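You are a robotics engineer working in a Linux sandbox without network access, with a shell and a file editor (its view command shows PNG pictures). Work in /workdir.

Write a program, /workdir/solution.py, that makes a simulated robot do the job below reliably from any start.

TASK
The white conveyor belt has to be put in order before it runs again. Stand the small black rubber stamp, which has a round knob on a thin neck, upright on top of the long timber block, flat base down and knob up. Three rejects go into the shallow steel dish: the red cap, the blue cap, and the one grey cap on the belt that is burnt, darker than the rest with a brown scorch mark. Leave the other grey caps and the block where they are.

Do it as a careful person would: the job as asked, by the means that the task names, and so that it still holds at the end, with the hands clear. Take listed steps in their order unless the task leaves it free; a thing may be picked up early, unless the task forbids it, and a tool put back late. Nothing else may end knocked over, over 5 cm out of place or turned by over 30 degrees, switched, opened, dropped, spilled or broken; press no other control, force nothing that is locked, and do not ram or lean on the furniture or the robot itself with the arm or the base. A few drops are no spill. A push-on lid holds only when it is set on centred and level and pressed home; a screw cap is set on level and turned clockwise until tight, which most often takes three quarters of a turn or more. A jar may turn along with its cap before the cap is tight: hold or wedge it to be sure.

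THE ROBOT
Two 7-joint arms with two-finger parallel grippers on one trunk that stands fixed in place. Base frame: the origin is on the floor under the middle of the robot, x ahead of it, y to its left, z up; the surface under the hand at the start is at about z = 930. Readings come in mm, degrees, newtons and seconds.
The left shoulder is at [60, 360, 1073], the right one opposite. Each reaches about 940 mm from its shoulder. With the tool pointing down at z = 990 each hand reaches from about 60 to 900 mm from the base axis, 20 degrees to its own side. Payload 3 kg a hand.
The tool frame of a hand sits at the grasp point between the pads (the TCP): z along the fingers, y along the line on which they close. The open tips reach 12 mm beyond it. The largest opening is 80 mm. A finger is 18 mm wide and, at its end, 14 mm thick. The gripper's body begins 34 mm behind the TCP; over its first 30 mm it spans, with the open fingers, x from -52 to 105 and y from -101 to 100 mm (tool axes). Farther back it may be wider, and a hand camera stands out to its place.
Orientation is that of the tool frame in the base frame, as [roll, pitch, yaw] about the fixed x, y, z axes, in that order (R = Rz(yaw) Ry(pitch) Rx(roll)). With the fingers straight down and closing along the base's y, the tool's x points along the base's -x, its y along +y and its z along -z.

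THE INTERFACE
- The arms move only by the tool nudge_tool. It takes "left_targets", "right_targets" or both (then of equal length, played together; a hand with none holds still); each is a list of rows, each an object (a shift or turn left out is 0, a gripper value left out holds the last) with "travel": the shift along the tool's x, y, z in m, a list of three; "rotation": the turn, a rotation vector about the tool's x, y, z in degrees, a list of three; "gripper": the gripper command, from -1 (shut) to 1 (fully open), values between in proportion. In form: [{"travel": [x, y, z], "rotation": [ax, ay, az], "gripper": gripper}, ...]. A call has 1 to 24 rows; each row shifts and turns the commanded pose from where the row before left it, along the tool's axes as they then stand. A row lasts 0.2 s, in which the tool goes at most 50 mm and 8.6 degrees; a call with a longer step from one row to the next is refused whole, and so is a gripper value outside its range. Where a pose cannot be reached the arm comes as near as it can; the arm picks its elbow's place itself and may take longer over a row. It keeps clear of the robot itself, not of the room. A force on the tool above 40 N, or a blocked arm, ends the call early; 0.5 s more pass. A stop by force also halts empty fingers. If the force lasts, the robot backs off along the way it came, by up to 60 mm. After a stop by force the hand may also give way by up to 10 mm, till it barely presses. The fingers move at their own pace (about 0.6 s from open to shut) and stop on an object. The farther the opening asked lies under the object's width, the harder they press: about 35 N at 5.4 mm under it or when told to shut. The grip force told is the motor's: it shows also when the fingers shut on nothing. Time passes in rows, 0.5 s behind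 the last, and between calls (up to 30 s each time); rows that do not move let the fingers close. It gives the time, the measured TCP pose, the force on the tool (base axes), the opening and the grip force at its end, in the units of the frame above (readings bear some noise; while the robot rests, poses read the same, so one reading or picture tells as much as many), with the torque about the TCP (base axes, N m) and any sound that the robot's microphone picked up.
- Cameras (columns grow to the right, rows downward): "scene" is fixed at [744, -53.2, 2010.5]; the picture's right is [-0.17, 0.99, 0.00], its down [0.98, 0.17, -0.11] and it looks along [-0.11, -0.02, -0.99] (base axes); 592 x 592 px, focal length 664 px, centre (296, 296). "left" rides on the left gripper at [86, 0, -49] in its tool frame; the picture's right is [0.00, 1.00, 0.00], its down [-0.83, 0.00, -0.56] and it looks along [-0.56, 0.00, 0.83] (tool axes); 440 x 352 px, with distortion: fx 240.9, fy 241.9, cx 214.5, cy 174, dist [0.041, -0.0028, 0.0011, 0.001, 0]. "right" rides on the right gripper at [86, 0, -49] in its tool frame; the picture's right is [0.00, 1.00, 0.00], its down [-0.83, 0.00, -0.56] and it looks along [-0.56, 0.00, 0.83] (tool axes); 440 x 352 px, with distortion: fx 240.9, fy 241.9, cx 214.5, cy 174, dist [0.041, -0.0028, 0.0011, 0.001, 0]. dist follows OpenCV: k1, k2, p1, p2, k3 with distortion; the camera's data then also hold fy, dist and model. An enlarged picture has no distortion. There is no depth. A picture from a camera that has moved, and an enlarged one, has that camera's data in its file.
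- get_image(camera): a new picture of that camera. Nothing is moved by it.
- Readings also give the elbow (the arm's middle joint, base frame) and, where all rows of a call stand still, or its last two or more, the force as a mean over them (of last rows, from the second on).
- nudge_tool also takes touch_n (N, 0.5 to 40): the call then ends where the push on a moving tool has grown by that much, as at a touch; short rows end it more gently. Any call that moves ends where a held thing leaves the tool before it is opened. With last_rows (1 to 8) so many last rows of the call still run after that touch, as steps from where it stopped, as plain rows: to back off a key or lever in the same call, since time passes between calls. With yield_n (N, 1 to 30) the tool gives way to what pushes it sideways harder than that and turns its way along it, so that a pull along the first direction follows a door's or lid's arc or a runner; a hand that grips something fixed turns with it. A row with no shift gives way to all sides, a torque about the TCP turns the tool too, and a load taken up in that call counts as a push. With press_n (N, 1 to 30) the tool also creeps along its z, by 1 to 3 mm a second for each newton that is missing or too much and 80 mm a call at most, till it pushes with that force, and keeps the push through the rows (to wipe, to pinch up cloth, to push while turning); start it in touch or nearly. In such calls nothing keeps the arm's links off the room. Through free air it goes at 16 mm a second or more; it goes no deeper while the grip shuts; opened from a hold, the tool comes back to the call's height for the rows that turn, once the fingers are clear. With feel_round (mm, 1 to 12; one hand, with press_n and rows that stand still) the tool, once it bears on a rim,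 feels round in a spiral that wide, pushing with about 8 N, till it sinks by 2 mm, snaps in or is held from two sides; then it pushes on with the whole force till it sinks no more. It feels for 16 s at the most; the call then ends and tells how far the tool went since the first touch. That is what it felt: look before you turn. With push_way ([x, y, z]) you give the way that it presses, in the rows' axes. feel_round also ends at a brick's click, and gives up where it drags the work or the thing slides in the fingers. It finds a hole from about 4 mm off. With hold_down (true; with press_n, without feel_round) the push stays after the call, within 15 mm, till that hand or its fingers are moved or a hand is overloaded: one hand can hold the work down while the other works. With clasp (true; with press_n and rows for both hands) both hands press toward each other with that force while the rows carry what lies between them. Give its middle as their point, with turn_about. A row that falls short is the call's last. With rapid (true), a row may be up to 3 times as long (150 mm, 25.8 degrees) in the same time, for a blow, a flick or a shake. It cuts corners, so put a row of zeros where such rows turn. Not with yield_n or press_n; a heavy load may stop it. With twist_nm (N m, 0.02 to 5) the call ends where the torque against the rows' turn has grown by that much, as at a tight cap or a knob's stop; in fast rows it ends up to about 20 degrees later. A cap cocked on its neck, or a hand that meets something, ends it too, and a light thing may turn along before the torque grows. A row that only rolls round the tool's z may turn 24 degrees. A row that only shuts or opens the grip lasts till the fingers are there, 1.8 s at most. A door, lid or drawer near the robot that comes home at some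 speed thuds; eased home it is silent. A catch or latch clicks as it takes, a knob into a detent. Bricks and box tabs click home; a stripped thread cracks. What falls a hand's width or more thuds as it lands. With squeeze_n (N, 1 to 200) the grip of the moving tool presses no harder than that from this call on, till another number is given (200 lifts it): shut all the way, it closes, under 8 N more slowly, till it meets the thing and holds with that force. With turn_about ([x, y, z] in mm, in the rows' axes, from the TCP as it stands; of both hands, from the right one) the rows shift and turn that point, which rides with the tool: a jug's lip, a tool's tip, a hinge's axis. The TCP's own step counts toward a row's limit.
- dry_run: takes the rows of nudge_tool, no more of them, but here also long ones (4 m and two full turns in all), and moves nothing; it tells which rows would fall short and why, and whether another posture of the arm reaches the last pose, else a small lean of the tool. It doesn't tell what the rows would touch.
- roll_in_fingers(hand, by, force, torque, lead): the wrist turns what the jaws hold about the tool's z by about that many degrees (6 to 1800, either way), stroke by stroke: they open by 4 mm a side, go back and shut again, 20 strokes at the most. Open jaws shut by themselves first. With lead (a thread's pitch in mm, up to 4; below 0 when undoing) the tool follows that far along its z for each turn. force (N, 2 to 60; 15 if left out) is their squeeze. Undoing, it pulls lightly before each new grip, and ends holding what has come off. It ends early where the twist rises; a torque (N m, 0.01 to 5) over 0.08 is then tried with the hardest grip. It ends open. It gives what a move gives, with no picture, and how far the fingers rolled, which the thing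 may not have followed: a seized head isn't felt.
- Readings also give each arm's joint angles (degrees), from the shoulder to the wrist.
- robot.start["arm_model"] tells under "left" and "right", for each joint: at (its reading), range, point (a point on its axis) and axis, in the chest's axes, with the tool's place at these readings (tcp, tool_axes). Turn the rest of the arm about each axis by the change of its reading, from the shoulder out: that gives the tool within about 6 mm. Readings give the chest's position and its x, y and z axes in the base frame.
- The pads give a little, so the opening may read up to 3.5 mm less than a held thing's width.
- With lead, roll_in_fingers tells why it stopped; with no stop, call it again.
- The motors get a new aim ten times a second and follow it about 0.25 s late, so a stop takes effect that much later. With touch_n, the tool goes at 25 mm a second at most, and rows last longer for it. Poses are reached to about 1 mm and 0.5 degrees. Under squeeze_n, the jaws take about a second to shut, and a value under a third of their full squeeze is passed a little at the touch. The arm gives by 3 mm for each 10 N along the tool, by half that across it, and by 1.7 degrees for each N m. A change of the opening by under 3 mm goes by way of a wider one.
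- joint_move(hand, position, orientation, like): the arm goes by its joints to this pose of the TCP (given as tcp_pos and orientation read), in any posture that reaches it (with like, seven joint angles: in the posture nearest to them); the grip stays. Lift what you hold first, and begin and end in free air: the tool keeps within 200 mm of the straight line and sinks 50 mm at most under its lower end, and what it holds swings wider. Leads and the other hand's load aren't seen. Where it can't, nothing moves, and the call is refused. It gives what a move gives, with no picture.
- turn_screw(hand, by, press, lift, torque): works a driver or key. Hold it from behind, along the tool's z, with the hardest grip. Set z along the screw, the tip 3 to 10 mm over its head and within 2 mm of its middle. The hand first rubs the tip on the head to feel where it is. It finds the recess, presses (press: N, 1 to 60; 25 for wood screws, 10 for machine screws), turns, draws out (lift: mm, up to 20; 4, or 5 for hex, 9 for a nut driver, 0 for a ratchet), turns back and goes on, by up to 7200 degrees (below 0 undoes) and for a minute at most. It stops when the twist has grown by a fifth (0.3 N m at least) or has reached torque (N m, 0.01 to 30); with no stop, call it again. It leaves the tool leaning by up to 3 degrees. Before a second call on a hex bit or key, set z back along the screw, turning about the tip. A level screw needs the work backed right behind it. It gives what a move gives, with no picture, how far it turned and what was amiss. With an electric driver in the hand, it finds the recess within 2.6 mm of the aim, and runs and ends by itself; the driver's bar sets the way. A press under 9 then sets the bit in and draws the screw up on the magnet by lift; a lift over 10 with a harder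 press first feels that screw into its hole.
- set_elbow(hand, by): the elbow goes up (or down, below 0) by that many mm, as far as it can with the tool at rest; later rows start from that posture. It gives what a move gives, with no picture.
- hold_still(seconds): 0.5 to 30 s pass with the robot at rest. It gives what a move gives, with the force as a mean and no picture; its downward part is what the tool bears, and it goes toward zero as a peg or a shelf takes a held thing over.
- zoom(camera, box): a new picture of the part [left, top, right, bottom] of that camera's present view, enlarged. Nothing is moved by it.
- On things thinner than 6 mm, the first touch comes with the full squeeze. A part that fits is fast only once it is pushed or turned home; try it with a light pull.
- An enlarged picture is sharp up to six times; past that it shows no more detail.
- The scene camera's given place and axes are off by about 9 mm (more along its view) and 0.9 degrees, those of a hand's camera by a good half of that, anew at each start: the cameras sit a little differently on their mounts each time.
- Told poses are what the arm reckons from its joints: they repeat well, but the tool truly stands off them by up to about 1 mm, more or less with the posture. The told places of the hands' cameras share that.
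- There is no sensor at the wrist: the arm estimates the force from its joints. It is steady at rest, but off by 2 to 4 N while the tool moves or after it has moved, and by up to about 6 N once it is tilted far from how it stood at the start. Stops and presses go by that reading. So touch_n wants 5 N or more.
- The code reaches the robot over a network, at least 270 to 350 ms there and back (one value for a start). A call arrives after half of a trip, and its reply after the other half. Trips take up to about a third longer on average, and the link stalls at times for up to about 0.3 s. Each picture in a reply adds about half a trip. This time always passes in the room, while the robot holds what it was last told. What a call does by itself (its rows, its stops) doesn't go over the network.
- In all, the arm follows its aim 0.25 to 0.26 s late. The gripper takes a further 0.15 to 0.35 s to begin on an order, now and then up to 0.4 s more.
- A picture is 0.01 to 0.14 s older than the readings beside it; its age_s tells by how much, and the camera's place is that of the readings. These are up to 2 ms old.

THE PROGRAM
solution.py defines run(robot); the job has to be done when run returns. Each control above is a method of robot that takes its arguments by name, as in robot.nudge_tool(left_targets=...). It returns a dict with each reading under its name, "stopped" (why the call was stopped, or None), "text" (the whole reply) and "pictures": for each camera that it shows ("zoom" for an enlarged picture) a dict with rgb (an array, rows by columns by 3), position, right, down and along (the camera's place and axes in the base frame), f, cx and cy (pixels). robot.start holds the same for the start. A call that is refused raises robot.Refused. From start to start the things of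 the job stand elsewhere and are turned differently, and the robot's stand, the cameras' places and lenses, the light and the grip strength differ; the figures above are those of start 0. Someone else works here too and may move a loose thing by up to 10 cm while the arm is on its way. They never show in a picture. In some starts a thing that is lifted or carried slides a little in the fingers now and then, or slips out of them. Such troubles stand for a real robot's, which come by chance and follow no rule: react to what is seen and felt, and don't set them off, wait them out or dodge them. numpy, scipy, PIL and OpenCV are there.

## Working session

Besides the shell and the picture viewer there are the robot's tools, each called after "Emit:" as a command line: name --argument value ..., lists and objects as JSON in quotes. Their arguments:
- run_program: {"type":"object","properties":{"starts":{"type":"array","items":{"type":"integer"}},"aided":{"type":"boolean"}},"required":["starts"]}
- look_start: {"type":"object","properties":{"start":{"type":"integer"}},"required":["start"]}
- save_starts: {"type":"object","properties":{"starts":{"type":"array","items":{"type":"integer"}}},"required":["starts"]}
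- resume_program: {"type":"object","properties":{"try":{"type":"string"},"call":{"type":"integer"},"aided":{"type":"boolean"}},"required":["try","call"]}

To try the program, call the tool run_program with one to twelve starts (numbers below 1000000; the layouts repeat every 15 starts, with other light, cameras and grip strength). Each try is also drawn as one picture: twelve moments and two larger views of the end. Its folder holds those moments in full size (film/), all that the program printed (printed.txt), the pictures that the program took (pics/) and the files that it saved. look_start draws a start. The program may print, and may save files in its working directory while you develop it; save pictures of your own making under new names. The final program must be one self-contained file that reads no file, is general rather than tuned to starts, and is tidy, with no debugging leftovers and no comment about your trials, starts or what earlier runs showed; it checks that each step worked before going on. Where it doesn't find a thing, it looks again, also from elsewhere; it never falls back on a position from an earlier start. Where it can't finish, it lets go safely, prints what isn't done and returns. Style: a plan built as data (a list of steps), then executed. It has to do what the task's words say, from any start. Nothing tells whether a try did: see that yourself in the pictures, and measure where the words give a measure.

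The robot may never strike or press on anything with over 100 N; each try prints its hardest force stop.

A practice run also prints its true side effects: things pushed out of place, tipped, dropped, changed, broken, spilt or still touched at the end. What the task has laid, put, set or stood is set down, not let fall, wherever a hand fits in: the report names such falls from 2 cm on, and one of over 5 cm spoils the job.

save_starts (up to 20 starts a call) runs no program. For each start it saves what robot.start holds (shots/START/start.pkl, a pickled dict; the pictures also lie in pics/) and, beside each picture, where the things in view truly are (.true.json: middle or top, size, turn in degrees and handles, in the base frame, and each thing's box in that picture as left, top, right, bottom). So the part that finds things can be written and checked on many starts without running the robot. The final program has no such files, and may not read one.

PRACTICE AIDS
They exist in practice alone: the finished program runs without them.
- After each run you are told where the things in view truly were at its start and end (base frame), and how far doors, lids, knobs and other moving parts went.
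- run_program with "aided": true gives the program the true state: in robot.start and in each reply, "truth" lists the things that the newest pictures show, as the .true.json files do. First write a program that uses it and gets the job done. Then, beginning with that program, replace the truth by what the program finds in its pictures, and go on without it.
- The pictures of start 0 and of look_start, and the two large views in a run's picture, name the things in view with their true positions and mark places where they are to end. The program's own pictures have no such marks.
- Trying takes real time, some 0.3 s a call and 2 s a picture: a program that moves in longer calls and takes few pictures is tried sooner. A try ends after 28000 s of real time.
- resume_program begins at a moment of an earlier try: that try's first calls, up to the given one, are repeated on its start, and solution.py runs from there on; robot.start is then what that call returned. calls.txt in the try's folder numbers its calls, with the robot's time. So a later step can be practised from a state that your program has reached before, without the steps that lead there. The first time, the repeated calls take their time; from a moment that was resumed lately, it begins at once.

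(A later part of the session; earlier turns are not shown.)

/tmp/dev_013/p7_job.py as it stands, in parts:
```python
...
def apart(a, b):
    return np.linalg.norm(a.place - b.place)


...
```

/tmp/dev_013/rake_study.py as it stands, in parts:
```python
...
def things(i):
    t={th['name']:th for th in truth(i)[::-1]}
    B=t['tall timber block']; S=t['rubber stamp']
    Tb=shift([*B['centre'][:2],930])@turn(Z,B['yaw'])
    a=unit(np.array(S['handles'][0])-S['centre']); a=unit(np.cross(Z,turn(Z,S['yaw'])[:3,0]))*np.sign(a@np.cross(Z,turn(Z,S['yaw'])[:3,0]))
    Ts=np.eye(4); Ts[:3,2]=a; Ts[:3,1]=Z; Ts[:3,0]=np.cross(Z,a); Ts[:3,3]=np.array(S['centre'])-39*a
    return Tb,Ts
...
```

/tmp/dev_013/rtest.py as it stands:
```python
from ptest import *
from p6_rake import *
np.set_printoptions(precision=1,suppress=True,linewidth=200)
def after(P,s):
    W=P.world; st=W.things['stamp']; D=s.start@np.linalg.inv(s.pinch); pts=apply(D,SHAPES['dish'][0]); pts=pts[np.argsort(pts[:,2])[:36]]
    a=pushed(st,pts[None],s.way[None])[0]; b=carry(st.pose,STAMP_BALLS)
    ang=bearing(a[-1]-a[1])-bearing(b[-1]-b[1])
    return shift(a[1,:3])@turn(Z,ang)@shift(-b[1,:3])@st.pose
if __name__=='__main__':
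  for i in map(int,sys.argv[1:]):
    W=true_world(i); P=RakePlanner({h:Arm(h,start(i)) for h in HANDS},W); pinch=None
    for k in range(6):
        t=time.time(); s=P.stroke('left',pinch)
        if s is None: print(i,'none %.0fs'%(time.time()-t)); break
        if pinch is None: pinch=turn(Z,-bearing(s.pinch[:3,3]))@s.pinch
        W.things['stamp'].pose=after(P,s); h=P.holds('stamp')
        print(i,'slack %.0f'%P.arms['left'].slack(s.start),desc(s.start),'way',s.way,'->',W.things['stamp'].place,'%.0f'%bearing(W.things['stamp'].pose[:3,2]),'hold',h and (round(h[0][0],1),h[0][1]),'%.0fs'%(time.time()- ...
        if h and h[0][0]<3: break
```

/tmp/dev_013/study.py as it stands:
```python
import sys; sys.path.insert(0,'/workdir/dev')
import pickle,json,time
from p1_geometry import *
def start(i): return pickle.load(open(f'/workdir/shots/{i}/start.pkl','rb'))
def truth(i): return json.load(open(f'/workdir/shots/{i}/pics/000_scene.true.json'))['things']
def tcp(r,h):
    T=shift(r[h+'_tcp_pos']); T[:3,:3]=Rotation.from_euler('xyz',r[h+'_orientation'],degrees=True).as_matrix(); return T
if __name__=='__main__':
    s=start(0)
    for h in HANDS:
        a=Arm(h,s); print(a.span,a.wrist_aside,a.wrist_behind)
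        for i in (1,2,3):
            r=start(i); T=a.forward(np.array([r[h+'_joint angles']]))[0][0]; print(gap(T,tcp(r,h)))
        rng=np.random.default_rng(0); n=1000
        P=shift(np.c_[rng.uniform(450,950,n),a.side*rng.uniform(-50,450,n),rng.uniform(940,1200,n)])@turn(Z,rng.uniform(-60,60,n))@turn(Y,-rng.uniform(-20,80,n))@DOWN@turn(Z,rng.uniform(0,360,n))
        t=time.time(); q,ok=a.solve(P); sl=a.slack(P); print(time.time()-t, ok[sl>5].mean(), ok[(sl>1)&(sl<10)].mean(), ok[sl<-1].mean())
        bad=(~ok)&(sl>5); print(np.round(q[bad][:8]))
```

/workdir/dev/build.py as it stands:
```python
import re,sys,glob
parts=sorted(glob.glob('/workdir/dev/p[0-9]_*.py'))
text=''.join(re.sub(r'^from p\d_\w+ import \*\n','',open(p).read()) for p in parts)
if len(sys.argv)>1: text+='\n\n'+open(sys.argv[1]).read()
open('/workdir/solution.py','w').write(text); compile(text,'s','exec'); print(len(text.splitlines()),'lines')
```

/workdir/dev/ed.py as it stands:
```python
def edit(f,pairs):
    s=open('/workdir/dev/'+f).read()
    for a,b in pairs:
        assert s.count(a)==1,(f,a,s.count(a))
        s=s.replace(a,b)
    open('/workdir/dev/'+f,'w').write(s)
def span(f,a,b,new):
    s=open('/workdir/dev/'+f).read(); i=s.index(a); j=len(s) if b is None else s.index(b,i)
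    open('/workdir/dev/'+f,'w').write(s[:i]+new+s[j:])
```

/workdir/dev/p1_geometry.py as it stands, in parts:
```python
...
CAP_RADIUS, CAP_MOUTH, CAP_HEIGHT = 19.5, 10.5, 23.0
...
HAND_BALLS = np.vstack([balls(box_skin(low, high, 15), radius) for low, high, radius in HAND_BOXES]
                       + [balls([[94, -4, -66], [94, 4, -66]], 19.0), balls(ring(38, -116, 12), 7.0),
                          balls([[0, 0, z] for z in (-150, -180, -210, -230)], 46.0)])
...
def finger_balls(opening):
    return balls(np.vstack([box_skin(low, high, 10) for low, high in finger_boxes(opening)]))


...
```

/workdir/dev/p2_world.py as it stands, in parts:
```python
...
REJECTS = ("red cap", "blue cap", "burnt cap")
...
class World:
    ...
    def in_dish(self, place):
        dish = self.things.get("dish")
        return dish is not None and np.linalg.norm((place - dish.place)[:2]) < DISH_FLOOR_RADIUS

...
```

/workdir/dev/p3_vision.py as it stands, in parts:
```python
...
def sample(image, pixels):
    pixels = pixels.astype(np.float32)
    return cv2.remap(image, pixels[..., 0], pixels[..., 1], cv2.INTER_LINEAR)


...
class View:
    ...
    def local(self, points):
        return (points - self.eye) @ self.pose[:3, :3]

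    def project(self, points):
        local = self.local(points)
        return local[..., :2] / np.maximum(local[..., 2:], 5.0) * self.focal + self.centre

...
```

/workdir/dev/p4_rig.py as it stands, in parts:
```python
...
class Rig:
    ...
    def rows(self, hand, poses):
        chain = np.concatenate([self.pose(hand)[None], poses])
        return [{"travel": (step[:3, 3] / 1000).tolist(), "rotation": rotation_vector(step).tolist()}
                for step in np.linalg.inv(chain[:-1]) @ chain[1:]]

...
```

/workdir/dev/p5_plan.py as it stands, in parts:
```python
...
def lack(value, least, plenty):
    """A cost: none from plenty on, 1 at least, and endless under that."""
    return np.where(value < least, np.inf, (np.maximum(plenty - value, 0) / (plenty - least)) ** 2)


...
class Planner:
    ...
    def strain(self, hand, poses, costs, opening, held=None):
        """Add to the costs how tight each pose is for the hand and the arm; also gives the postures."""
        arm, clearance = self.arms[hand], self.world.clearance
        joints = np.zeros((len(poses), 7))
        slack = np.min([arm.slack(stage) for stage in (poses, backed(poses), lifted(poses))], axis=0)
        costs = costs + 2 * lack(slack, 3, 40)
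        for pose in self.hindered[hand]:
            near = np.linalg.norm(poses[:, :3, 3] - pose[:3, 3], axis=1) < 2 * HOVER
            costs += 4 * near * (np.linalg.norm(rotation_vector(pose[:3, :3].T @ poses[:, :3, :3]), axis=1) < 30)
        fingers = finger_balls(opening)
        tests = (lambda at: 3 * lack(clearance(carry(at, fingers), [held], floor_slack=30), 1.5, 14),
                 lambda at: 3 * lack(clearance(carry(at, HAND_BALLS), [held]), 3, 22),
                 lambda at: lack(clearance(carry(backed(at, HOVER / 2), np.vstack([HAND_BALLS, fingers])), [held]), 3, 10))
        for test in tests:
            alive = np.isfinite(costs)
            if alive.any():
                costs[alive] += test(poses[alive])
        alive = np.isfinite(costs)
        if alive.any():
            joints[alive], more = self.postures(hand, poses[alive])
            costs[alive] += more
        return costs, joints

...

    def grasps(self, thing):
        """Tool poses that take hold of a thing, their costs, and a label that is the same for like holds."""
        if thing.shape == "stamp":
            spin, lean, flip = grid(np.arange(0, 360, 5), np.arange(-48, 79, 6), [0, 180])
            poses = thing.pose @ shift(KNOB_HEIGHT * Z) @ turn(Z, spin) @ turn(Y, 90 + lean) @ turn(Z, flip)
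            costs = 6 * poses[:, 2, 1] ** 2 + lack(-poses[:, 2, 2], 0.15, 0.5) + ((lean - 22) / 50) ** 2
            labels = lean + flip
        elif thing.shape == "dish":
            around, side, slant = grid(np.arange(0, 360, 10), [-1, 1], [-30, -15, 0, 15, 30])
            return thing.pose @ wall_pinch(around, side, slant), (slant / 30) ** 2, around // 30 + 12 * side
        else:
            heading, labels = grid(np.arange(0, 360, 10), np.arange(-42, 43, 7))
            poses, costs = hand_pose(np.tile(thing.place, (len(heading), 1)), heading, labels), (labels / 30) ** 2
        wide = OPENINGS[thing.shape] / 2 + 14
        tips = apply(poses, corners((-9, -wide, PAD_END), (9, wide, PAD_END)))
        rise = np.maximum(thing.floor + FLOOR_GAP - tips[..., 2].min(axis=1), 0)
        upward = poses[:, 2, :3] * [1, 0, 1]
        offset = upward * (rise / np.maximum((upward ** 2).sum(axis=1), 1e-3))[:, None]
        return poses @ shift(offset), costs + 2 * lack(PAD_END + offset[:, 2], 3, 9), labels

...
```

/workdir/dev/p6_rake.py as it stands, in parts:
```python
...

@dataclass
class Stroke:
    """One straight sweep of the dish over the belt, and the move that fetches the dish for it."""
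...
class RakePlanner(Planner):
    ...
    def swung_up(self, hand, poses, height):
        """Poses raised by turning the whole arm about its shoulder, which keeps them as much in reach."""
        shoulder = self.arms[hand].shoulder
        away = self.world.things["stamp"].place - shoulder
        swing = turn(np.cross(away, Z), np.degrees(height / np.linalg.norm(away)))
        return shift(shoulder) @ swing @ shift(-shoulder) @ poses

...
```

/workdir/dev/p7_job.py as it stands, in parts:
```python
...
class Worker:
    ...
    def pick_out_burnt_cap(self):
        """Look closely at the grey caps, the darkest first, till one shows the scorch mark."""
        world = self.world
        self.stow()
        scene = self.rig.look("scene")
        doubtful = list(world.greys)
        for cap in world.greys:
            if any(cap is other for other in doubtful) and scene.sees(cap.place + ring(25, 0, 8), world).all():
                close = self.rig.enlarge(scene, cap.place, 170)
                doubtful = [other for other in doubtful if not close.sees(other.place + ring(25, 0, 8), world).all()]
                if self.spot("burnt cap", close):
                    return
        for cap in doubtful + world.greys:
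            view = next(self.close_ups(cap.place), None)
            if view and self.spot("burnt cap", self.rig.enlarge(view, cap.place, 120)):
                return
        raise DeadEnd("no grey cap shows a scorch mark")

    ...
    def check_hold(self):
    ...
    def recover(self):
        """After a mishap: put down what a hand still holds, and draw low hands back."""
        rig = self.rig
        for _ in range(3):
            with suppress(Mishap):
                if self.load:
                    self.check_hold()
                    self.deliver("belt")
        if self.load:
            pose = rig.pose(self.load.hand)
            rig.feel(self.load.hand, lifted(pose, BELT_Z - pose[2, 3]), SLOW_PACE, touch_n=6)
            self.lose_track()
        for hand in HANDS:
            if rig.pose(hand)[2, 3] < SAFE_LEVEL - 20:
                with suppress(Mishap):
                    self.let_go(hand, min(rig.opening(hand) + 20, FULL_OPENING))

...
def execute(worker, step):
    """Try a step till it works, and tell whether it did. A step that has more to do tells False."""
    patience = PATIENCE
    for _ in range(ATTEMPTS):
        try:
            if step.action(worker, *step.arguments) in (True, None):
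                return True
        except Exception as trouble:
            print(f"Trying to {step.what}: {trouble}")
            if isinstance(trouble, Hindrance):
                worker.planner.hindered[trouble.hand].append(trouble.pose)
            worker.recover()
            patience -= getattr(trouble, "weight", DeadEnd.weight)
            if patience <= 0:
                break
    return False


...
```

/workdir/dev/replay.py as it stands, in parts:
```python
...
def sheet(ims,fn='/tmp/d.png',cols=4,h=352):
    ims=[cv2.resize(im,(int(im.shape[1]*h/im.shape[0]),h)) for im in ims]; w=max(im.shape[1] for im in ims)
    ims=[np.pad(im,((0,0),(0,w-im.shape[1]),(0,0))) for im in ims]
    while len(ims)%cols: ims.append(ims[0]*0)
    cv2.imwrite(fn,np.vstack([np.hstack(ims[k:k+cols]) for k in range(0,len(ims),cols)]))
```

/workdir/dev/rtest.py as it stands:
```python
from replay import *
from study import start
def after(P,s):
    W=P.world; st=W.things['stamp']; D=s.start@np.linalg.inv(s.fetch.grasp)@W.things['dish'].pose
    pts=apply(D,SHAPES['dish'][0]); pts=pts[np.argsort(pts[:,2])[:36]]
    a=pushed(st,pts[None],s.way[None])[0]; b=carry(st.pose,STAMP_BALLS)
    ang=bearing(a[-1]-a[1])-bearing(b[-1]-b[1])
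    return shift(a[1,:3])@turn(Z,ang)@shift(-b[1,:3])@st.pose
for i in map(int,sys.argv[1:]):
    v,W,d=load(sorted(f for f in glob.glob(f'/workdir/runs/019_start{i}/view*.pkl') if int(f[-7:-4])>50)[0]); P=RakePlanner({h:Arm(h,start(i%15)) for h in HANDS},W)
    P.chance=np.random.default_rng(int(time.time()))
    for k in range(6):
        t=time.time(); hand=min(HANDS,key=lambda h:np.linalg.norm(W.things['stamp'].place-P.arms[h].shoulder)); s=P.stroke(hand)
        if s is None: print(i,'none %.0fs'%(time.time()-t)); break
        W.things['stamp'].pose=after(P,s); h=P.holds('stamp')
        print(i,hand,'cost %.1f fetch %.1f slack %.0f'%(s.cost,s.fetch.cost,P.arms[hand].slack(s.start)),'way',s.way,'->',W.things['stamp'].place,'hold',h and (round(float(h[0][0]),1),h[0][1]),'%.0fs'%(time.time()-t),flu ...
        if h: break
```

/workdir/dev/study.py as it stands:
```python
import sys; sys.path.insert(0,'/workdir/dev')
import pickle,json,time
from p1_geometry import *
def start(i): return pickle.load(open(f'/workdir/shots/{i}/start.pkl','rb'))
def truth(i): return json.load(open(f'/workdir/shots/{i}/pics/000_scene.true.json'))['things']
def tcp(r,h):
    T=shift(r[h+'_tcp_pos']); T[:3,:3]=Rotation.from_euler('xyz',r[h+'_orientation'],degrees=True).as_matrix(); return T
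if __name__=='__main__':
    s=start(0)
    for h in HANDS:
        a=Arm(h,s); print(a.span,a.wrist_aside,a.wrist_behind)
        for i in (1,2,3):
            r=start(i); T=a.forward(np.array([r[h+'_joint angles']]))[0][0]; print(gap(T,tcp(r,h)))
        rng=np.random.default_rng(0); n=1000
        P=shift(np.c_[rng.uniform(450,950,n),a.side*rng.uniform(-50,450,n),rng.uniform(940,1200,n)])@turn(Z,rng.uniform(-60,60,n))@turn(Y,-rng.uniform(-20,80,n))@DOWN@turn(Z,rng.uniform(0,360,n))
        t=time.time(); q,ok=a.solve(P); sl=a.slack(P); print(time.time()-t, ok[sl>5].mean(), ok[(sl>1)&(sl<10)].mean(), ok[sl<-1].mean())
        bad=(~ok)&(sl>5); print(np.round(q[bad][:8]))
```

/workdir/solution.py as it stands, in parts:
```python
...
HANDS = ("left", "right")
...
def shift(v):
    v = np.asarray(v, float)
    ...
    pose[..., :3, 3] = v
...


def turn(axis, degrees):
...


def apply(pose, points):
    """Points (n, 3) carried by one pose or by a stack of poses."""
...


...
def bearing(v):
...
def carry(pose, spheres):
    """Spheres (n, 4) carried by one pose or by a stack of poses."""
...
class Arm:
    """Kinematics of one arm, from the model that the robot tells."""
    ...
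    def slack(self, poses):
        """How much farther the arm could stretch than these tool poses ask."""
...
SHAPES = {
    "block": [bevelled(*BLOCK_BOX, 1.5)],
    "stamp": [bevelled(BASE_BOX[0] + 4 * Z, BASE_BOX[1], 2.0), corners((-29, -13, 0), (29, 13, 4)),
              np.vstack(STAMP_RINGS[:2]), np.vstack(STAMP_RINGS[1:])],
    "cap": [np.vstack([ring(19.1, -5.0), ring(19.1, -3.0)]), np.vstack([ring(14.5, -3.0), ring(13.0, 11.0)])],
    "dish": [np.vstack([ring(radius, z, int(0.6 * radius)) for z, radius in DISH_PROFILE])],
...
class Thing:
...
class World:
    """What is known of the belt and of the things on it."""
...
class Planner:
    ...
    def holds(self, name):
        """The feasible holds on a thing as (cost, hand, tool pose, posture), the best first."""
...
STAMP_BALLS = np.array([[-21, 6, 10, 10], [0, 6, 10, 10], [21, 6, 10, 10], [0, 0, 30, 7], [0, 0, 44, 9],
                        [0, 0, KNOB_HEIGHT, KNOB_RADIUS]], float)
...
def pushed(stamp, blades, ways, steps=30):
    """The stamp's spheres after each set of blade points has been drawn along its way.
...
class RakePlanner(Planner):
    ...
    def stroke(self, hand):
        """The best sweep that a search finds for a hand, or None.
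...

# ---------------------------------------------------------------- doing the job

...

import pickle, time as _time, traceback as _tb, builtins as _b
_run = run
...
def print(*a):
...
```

```bash
cd /workdir/dev; python3 - <<'E'
import re
s=open('/workdir/runs/019_start30/solution.py').read()
i=s.index('@dataclass\nclass Stroke'); j=s.index('# ---------------------------------------------------------------- doing the job')
open('/tmp/old_rake.txt','w').write(s[i:j])
t=open('p6_rake.py').read(); open('/tmp/new_rake.txt','w').write(t[t.index('@dataclass\nclass Stroke'):])
E
diff /tmp/old_rake.txt /tmp/new_rake.txt; nproc; free -g | head -2
```

```text
3,5c3,4
<     """One straight sweep of the dish over the belt."""
<     hand: str
<     pinch: np.ndarray
---
>     """One straight sweep of the dish over the belt, and the move that fetches the dish for it."""
>     fetch: Move
41,42c40,52
<     def rate_strokes(self, hand, dishes, ways, pinches, bounds):
<         """What each sweep leaves to do and how tight it is, as far as its bound; and whether it is sound."""
---
>     def pinch_costs(self, hand, side, slant):
>         """Tool poses all round the dish that pinch it in one manner, and how tight each is to take and to put back."""
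>         dish, pinches = self.world.things["dish"].pose, wall_pinch(np.arange(0, 360, 5), side, slant)
>         costs = np.zeros(len(pinches))
>         for place in (dish, self.world.dish_home):
>             costs = self.strain(hand, place @ pinches, costs, OPENINGS["dish"], "dish")[0]
>         return dish @ pinches, costs
> 
>     def rate_strokes(self, hand, dishes, ways, pinches, costs, bounds):
>         """Add to the costs what each sweep leaves to do and how tight it is; also tells which are sound.
> 
>         A sweep is rated no further once its cost is past its bound.
>         """
46c56
<         stages = np.array([self.swung_up(hand, dishes, 40)] + [shift(share * ways) @ dishes for share in (0, 0.3, 0.6, 1)])
---
>         stages = np.array([self.swung_up(hand, dishes, 40)] + [shift(part * ways) @ dishes for part in (0, 0.3, 0.6, 1)])
48c58
<         costs, sound = np.zeros(len(dishes)), np.ones(len(dishes), bool)
---
>         sound, some = np.ones(len(dishes), bool), np.ones(len(dishes), bool)
55d64
<         some = np.ones(len(dishes), bool)
61c70,71
<         after = pushed(stamp, np.take_along_axis(points, np.argsort(points[..., 2:], axis=1)[:, :36], axis=1), ways[some])
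---
>         blades = np.take_along_axis(points, np.argsort(points[..., 2:], axis=1)[:, :36], axis=1)
>         after = pushed(stamp, blades, ways[some])
66c76,77
<         need(-self.postures(hand, tools[1, some])[1].clip(max=10), -3, 0)
---
>         for stage in (1, -1):
>             some = need(-self.postures(hand, tools[stage, some])[1].clip(max=10), -3, 0)
72a84
>         A sweep is told by its heading and length, the dish's yaw, tilt, offset and height, and the pinch.
76a89,90
>         slants = np.arange(-45, 46, 15)
>         fetching = [[min(self.pinch_costs(hand, side, slant)[1].min(), 40) for slant in slants] for side in (-1, 1)]
92c106,107
<             more, sound = self.rate_strokes(hand, dishes, ways, pinches, bounds[family(numbers)])
---
>             fetch = np.where(numbers[:, 7] < 0, *(np.interp(numbers[:, 8], slants, row) for row in fetching))
>             more, sound = self.rate_strokes(hand, dishes, ways, pinches, fetch / 4, bounds[family(numbers)])
94,96c109,114
<             for at in np.flatnonzero(kept & sound):
<                 if found is None or more[at] < found.cost:
<                     found = Stroke(hand, pinches[at], dishes[at] @ pinches[at], ways[at], more[at])
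---
>             at = np.where(kept & sound, more, np.inf).argmin()
>             if kept[at] and sound[at] and (found is None or more[at] < found.cost):
>                 grasps, tightness = self.pinch_costs(hand, *numbers[at, 7:])
>                 if np.isfinite(tightness.min()):
>                     move = Move(hand, "belt", grasps[tightness.argmin()], self.world.dish_home, tightness.min())
>                     found = Stroke(move, dishes[at] @ pinches[at], ways[at], more[at])
103,113d120
< 
<     def fetch_dish(self, stroke):
<         """The move that picks up the dish with the stroke's pinch, or None."""
<         dish, home = self.world.things["dish"].pose, self.world.dish_home
<         pinches = turn(Z, np.arange(0, 360, 5)) @ stroke.pinch
<         costs = np.zeros(len(pinches))
<         for place in (dish, home):
<             costs = self.strain(stroke.hand, place @ pinches, costs, OPENINGS["dish"], "dish")[0]
<         return Move(stroke.hand, "belt", dish @ pinches[costs.argmin()], home, costs.min()) if costs.min() < np.inf else None
< 
< 
2
               total        used        free      shared  buff/cache   available
Mem:               3           0           3           0           0           3
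```

```bash
cd /workdir/dev; python3 - <<'E'
s=open('/workdir/runs/019_start30/solution.py').read()
open('/tmp/sol019.py','w').write(s[:s.index('import pickle, time as _time')])
E
cat > rtest_old.py <<'E'
import sys; sys.path.insert(0,'/tmp')
import pickle,glob,time
from study import start
from sol019 import *
np.set_printoptions(precision=1,suppress=True,linewidth=200)
def load(f):
    d=pickle.load(open(f,'rb'))
    W=World(); W.things={n:Thing(**t) for n,t in d['things'].items()}; W.greys=[Thing(**g) for g in d['greys']]; W.low,W.high=d['low'],d['high']; W.dish_home=d.get('home')
    return W
def after(P,s):
    W=P.world; st=W.things['stamp']; D=s.start@np.linalg.inv(s.pinch)
    pts=apply(D,SHAPES['dish'][0]); pts=pts[np.argsort(pts[:,2])[:36]]
    a=pushed(st,pts[None],s.way[None])[0]; b=carry(st.pose,STAMP_BALLS)
    ang=bearing(a[-1]-a[1])-bearing(b[-1]-b[1])
    return shift(a[1,:3])@turn(Z,ang)@shift(-b[1,:3])@st.pose
for i in map(int,sys.argv[1:]):
    W=load(sorted(f for f in glob.glob(f'/workdir/runs/019_start{i}/view*.pkl') if int(f[-7:-4])>50)[0]); P=RakePlanner({h:Arm(h,start(i%15)) for h in HANDS},W)
    P.chance=np.random.default_rng(int(time.time()))
    print(i,'stamp',W.things['stamp'].place)
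    for k in range(6):
        t=time.time(); hand=min(HANDS,key=lambda h:np.linalg.norm(W.things['stamp'].place-P.arms[h].shoulder)); s=P.stroke(hand)
        if s is None: print(i,'none %.0fs'%(time.time()-t)); break
        W.things['stamp'].pose=after(P,s); h=P.holds('stamp')
        print(i,hand,'cost %.1f slack %.0f'%(s.cost,P.arms[hand].slack(s.start)),'way',s.way,'->',W.things['stamp'].place,'hold',h and (round(float(h[0][0]),1),h[0][1]),'%.0fs'%(time.time()-t),flush=True)
        if h: break
E
export OMP_NUM_THREADS=1 OPENBLAS_NUM_THREADS=1
(timeout 550 ./py rtest_old.py 35 40 31 > /tmp/old.txt 2>&1 &) ; timeout 550 ./py rtest.py 35 40 31 > /tmp/new.txt 2>&1; cat /tmp/old.txt; echo; cat /tmp/new.txt; grep -H "spot stamp" /workdir/runs/019_start{31,35,40,43}/log.txt
```

```text
35 stamp [959.2 164.4 945. ]
35 left cost 10.0 slack 16 way [ -63.6 -128.     0. ] -> [920.5 106.8 945. ] hold [] 22s
35 none 23s
40 stamp [970.4  81.2 945. ]
40 left cost 14.2 slack 2 way [ -86.6 -128.6    0. ] -> [927.2  34.4 945. ] hold [] 20s
40 none 21s
31 stamp [961.2 129.9 945. ]
31 left cost 11.4 slack 2 way [-132.5 -118.5    0. ] -> [918.2  47.4 945. ] hold (3.6, 'right') 18s

35 left cost 11.6 fetch 4.1 slack 12 way [ -77.  -152.3    0. ] -> [939.5 101.2 945. ] hold [] 28s
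35 left cost 10.6 fetch 3.7 slack 19 way [-60.3 -21.2   0. ] -> [913.  103.9 945. ] hold [] 22s
35 none 24s
40 left cost 13.7 fetch 0.0 slack 1 way [ -78.3 -117.7    0. ] -> [939.5  13.4 945. ] hold [] 22s
40 left cost 11.4 fetch 3.2 slack 6 way [ -65.7 -146.8    0. ] -> [945.3 -65.8 945. ] hold [] 22s
40 right cost 7.2 fetch 0.0 slack 35 way [-75.9 -41.7   0. ] -> [926.7 -71.9 945. ] hold [] 26s
40 right cost 1.2 fetch 0.0 slack 24 way [-139.9 -153.4    0. ] -> [ 829.1 -232.5  945. ] hold (0.7, 'right') 29s
31 left cost 10.4 fetch 0.0 slack 1 way [-155.7 -151.8    0. ] -> [937.9  46.  945. ] hold [] 21s
31 left cost 0.1 fetch 0.0 slack 24 way [-202.3   58.     0. ] -> [771.9  39.  945. ] hold [] 17s
31 none 16s
/workdir/runs/019_start31/log.txt:82:   spot stamp scene [939 101 945] lyin 0.85
/workdir/runs/019_start31/log.txt:115:   spot stamp scene [778 -26 945] lyin 0.93
/workdir/runs/019_start31/log.txt:121:   spot stamp left [781 -24 945] lyin 0.98
/workdir/runs/019_start31/log.txt:137:   spot stamp left -
/workdir/runs/019_start31/log.txt:142:   spot stamp left [ 921  174 1020] stan 0.98
/workdir/runs/019_start31/log.txt:215:   spot stamp scene [ 925  173 1020] stan 0.90
/workdir/runs/019_start35/log.txt:85:   spot stamp scene [946  23 945] lyin 1.00
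/workdir/runs/019_start35/log.txt:120:   spot stamp scene [865 -87 945] lyin 0.97
/workdir/runs/019_start35/log.txt:126:   spot stamp right [864 -86 945] lyin 0.83
/workdir/runs/019_start35/log.txt:139:   spot stamp right [671   0 945] lyin 0.86
/workdir/runs/019_start35/log.txt:148:   spot stamp left [670  -1 945] lyin 0.97
/workdir/runs/019_start35/log.txt:165:   spot stamp left -
/workdir/runs/019_start35/log.txt:170:   spot stamp left [ 908  190 1020] stan 0.97
/workdir/runs/019_start35/log.txt:234:   spot stamp scene [ 908  192 1020] stan 1.00
/workdir/runs/019_start40/log.txt:87:   spot stamp scene [961   4 945] lyin 0.95
/workdir/runs/019_start40/log.txt:126:   spot stamp scene [ 934 -105  945] lyin 0.90
/workdir/runs/019_start40/log.txt:164:   spot stamp scene [ 855 -168  945] lyin 0.90
/workdir/runs/019_start40/log.txt:169:   spot stamp right [ 856 -170  945] lyin 0.96
/workdir/runs/019_start40/log.txt:182:   spot stamp right [620 -50 945] lyin 0.95
/workdir/runs/019_start40/log.txt:191:   spot stamp left [620 -50 945] lyin 0.87
/workdir/runs/019_start40/log.txt:207:   spot stamp left -
/workdir/runs/019_start40/log.txt:210:   spot stamp left [ 921  114 1020] stan 0.92
/workdir/runs/019_start40/log.txt:282:   spot stamp scene [ 924  113 1020] stan 0.98
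/workdir/runs/019_start43/log.txt:107:   spot stamp left [848 211 945] lyin 0.85
/workdir/runs/019_start43/log.txt:113:   spot stamp left [847 211 945] lyin 0.74
/workdir/runs/019_start43/log.txt:129:   spot stamp left [ 784   71 1020] stan 0.93
/workdir/runs/019_start43/log.txt:236:   spot stamp scene [ 786   71 1020] stan 1.00
```

```bash
cd /workdir/dev; cat > top.py <<'E'
from replay import *
def top(W,extra=(),k=1.2,lo=(560,-330),hi=(1100,420)):
    im=np.full((int((hi[0]-lo[0])*k),int((hi[1]-lo[1])*k),3),245,np.uint8)
    px=lambda p:np.round((p[...,[1,0]]-[lo[1],lo[0]])*k*8).astype(np.int32)
    col={'block':(90,160,210),'stamp':(20,20,20),'dish':(170,170,170),'red cap':(0,0,220),'blue cap':(220,60,0),'burnt cap':(30,60,100)}
    for n,t in list(W.things.items())+[('g',g) for g in W.greys]:
        for part in SHAPES[t.shape]: cv2.fillConvexPoly(im,cv2.convexHull(px(apply(t.pose,part))),col.get(n,(130,130,130)),cv2.LINE_AA,3)
    for shape,pose,c in extra:
        for part in SHAPES[shape]: cv2.polylines(im,[cv2.convexHull(px(apply(pose,part)))],True,c,1,cv2.LINE_AA,3)
    return im
E
cat > rtest.py <<'E'
from top import *
from study import start
import copy
def after(P,s):
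    W=P.world; st=W.things['stamp']; D=s.start@np.linalg.inv(s.fetch.grasp)@W.things['dish'].pose
    pts=apply(D,SHAPES['dish'][0]); pts=pts[np.argsort(pts[:,2])[:36]]
    a=pushed(st,pts[None],s.way[None])[0]; b=carry(st.pose,STAMP_BALLS)
    ang=bearing(a[-1]-a[1])-bearing(b[-1]-b[1])
    return shift(a[1,:3])@turn(Z,ang)@shift(-b[1,:3])@st.pose, D
ims=[]
for i in map(int,sys.argv[2:]):
    v,W,d=load(sorted(f for f in glob.glob(f'/workdir/runs/019_start{i}/view*.pkl') if int(f[-7:-4])>50)[0]); P=RakePlanner({h:Arm(h,start(i%15)) for h in HANDS},W)
    P.chance=np.random.default_rng(int(time.time()))
    for k in range(6):
        t=time.time(); hand=min(HANDS,key=lambda h:np.linalg.norm(W.things['stamp'].place-P.arms[h].shoulder)); s=P.stroke(hand)
        if s is None:
            print(i,'none %.0fs'%(time.time()-t)); ims.append(top(W)); pickle.dump((i,{n:t.__dict__ for n,t in W.things.items()}),open('/tmp/none_%d_%d.pkl'%(i,time.time()%1e5),'wb')); break
        p,D=after(P,s); ims.append(top(W,[('dish',D,(0,160,0)),('dish',shift(s.way)@D,(0,160,0)),('stamp',p,(0,0,255))]))
        W.things['stamp'].pose=p; h=P.holds('stamp')
        print(i,hand,'cost %.1f fetch %.1f slack %.0f'%(s.cost,s.fetch.cost,P.arms[hand].slack(s.start)),'way',s.way,'->',W.things['stamp'].place,'hold',h and (round(float(h[0][0]),1),h[0][1]),'%.0fs'%(time.time()-t),flush=True)
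        if h: break
sheet(ims,sys.argv[1],cols=3,h=430)
E
export OMP_NUM_THREADS=1 OPENBLAS_NUM_THREADS=1
(timeout 550 ./py rtest.py /tmp/a.png 35 35 > /tmp/old.txt 2>&1 &) ; timeout 550 ./py rtest.py /tmp/b.png 40 31 > /tmp/new.txt 2>&1; sleep 20; cat /tmp/old.txt; echo; cat /tmp/new.txt
```

```text
35 left cost 11.2 fetch 3.7 slack 17 way [ -58.7 -111.7    0. ] -> [934.7 109.8 945. ] hold [] 22s
35 left cost 11.0 fetch 1.4 slack 10 way [ -65.  -145.2    0. ] -> [895.9  73.8 945. ] hold [] 27s

40 none 23s
31 left cost 11.7 fetch 0.0 slack 1 way [-128.8 -116.3    0. ] -> [919.6  42.6 945. ] hold (3.4, 'right') 27s
```

```bash
sleep 45; cat /tmp/old.txt; pgrep -af rtest; ls -la /tmp/a.png /tmp/b.png
```

```text
35 left cost 11.2 fetch 3.7 slack 17 way [ -58.7 -111.7    0. ] -> [934.7 109.8 945. ] hold [] 22s
35 left cost 11.0 fetch 1.4 slack 10 way [ -65.  -145.2    0. ] -> [895.9  73.8 945. ] hold [] 27s
35 left cost 9.1 fetch 4.1 slack 3 way [ -82.6 -169.4    0. ] -> [905.5  -3.1 945. ] hold (1.8, 'right') 26s
35 left cost 11.4 fetch 4.1 slack 12 way [ -58.2 -109.5    0. ] -> [923.6 108.8 945. ] hold [] 19s
35 left cost 11.0 fetch 4.0 slack 13 way [ -54.9 -110.3    0. ] -> [902.   57.1 945. ] hold [] 22s
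5282 timeout 550 ./py rtest.py /tmp/a.png 35 35
-rw-r--r-- 1 agent agent 1212693 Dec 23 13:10 /tmp/a.png
-rw-r--r-- 1 agent agent   46001 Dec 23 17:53 /tmp/b.png
```

View /tmp/b.png

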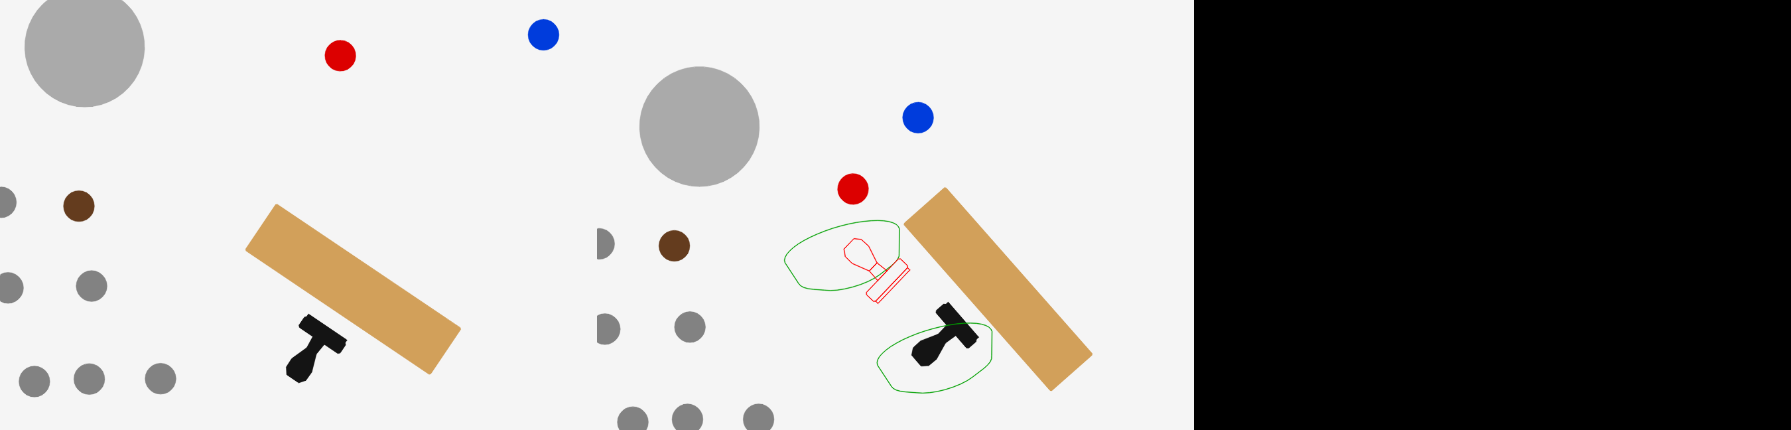

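```bash
cd /workdir/dev; pkill -f rtest.py; awk 'length>120{print FILENAME":"FNR": "length": "$0}' p[1-7]_*.py; python3 - <<'E'
import ast,re,glob
text=''.join(re.sub(r'^from p\d_\w+ import \*\n','',open(p).read()) for p in sorted(glob.glob('/workdir/dev/p[0-9]_*.py')))
tree=ast.parse(text)
names=set()
for n in ast.walk(tree):
    if isinstance(n,(ast.FunctionDef,ast.ClassDef)): names.add(n.name)
    elif isinstance(n,ast.Name) and isinstance(n.ctx,ast.Store): names.add(n.id)
    elif isinstance(n,ast.Attribute) and isinstance(n.ctx,ast.Store): names.add(n.attr)
    elif isinstance(n,ast.alias): names.add((n.asname or n.name))
    elif isinstance(n,ast.arg): names.add(n.arg)
print([n for n in names if len(re.findall(r'\b'+n+r'\b',text))<2])
# unused locals and args
for f in ast.walk(tree):
    if isinstance(f,ast.FunctionDef):
        st={n.id for n in ast.walk(f) if isinstance(n,ast.Name) and isinstance(n.ctx,ast.Store)}|{a.arg for a in f.args.args}
        ld={n.id for n in ast.walk(f) if isinstance(n,ast.Name) and isinstance(n.ctx,ast.Load)}
        if st-ld-{'_'}: print(f.name,st-ld-{'_'})
E
```

```text
p3_vision.py:113: 122:         self.colour = cv2.GaussianBlur(self.rgb, (0, 0), 0.6) / np.maximum(np.median(pale, axis=0), 20).astype(np.float32)
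p3_vision.py:133: 125:         free = (sample(self.free.astype(np.float32), self.project(points)[None])[0] > 0.99) & (self.local(points)[:, 2] > 20)
p5_plan.py:71: 123:                  lambda at: lack(clearance(carry(backed(at, HOVER / 2), np.vstack([HAND_BALLS, fingers])), [held]), 3, 10))
p5_plan.py:144: 124:             costs[:18] += lack(np.linalg.norm((places[:18] - world.things[other].place)[:, :2], axis=1), 2 * CAP_RADIUS, 50)
p6_rake.py:100: 121:         stages = np.array([self.swung_up(hand, dishes, 40)] + [shift(part * ways) @ dishes for part in (0, 0.3, 0.6, 1)])
p7_job.py:162: 122:             found += [cap for cap in caps if apart(cap, last) < 20 and all(apart(cap, grey) > 25 for grey in world.greys)]
p7_job.py:180: 124:         return [name for name in REJECTS if name in self.world.things and self.world.in_dish(self.world.things[name].place)]
p7_job.py:358: 121:         hands = sorted(HANDS, key=lambda hand: np.linalg.norm(world.things["stamp"].place - planner.arms[hand].shoulder))
[]
grasps {'self'}
```

```bash
cd /workdir/dev; cat > /tmp/e.py <<'E'
from ed import *
edit('p3_vision.py',[
('''        self.colour = cv2.GaussianBlur(self.rgb, (0, 0), 0.6) / np.maximum(np.median(pale, axis=0), 20).astype(np.float32)
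''','''        white = np.maximum(np.median(pale, axis=0), 20).astype(np.float32)
        self.colour = cv2.GaussianBlur(self.rgb, (0, 0), 0.6) / white
'''),
('''        free = (sample(self.free.astype(np.float32), self.project(points)[None])[0] > 0.99) & (self.local(points)[:, 2] > 20)
''','''        free = sample(self.free.astype(np.float32), self.project(points)[None])[0] > 0.99
        free &= self.local(points)[:, 2] > 20
''')])
edit('p4_rig.py',[
('''        chain = np.concatenate([self.pose(hand)[None], poses])
''','''        stops = np.concatenate([self.pose(hand)[None], poses])
'''),
('np.linalg.inv(chain[:-1]) @ chain[1:]','np.linalg.inv(stops[:-1]) @ stops[1:]')])
edit('p5_plan.py',[
('''        fingers = finger_balls(opening)
        tests''','''        fingers = finger_balls(opening)
        whole = np.vstack([HAND_BALLS, fingers])
        tests'''),
('np.vstack([HAND_BALLS, fingers])), [held]), 3, 10))','whole), [held]), 3, 10))'),
('''            costs[:18] += lack(np.linalg.norm((places[:18] - world.things[other].place)[:, :2], axis=1), 2 * CAP_RADIUS, 50)
''','''            room = np.linalg.norm((places[:18] - world.things[other].place)[:, :2], axis=1)
            costs[:18] += lack(room, 2 * CAP_RADIUS, 50)
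'''),
('''    def grasps(self, thing):
''','''    @staticmethod
    def grasps(thing):
''')])
edit('p6_rake.py',[
('''        stages = np.array([self.swung_up(hand, dishes, 40)] + [shift(part * ways) @ dishes for part in (0, 0.3, 0.6, 1)])
''','''        stages = np.array([self.swung_up(hand, dishes, 40), *(shift(s * ways) @ dishes for s in (0, 0.3, 0.6, 1))])
''')])
edit('p7_job.py',[
('''            found += [cap for cap in caps if apart(cap, last) < 20 and all(apart(cap, grey) > 25 for grey in world.greys)]
''','''            found += [cap for cap in caps
                      if apart(cap, last) < 20 and all(apart(cap, grey) > 25 for grey in world.greys)]
'''),
('''        return [name for name in REJECTS if name in self.world.things and self.world.in_dish(self.world.things[name].place)]
''','''        world = self.world
        return [name for name in REJECTS if name in world.things and world.in_dish(world.things[name].place)]
'''),
('''        hands = sorted(HANDS, key=lambda hand: np.linalg.norm(world.things["stamp"].place - planner.arms[hand].shoulder))
''','''        place = world.things["stamp"].place
        hands = sorted(HANDS, key=lambda hand: np.linalg.norm(place - planner.arms[hand].shoulder))
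'''),
('''            with suppress(Mishap):
                if self.load:
                    self.check_hold()''','''            with suppress(Exception):
                if self.load:
                    self.check_hold()'''),
('''            worker.recover()
''','''            with suppress(Exception):
                worker.recover()
'''),
])
E
./py /tmp/e.py; cat >> hook.py <<'E'
_sweep = Worker.sweep
def _spy_sweep(self, stroke):
    n0 = self.rig.robot.n; W = self.world
    d = dict(things={n: dict(t.__dict__, pose=t.pose.copy()) for n, t in W.things.items()}, hand=stroke.fetch.hand, start=stroke.start, way=stroke.way, hold=self.load.hold, cost=stroke.cost, n0=n0)
    try: _sweep(self, stroke)
    finally: pickle.dump(dict(d, n1=self.rig.robot.n), open('stroke%03d.pkl' % n0, 'wb'))
Worker.sweep = _spy_sweep
E
python3 build.py hook.py; awk 'length>120{print FILENAME":"FNR": "length}' p[1-7]_*.py
```

```text
1785 lines
```

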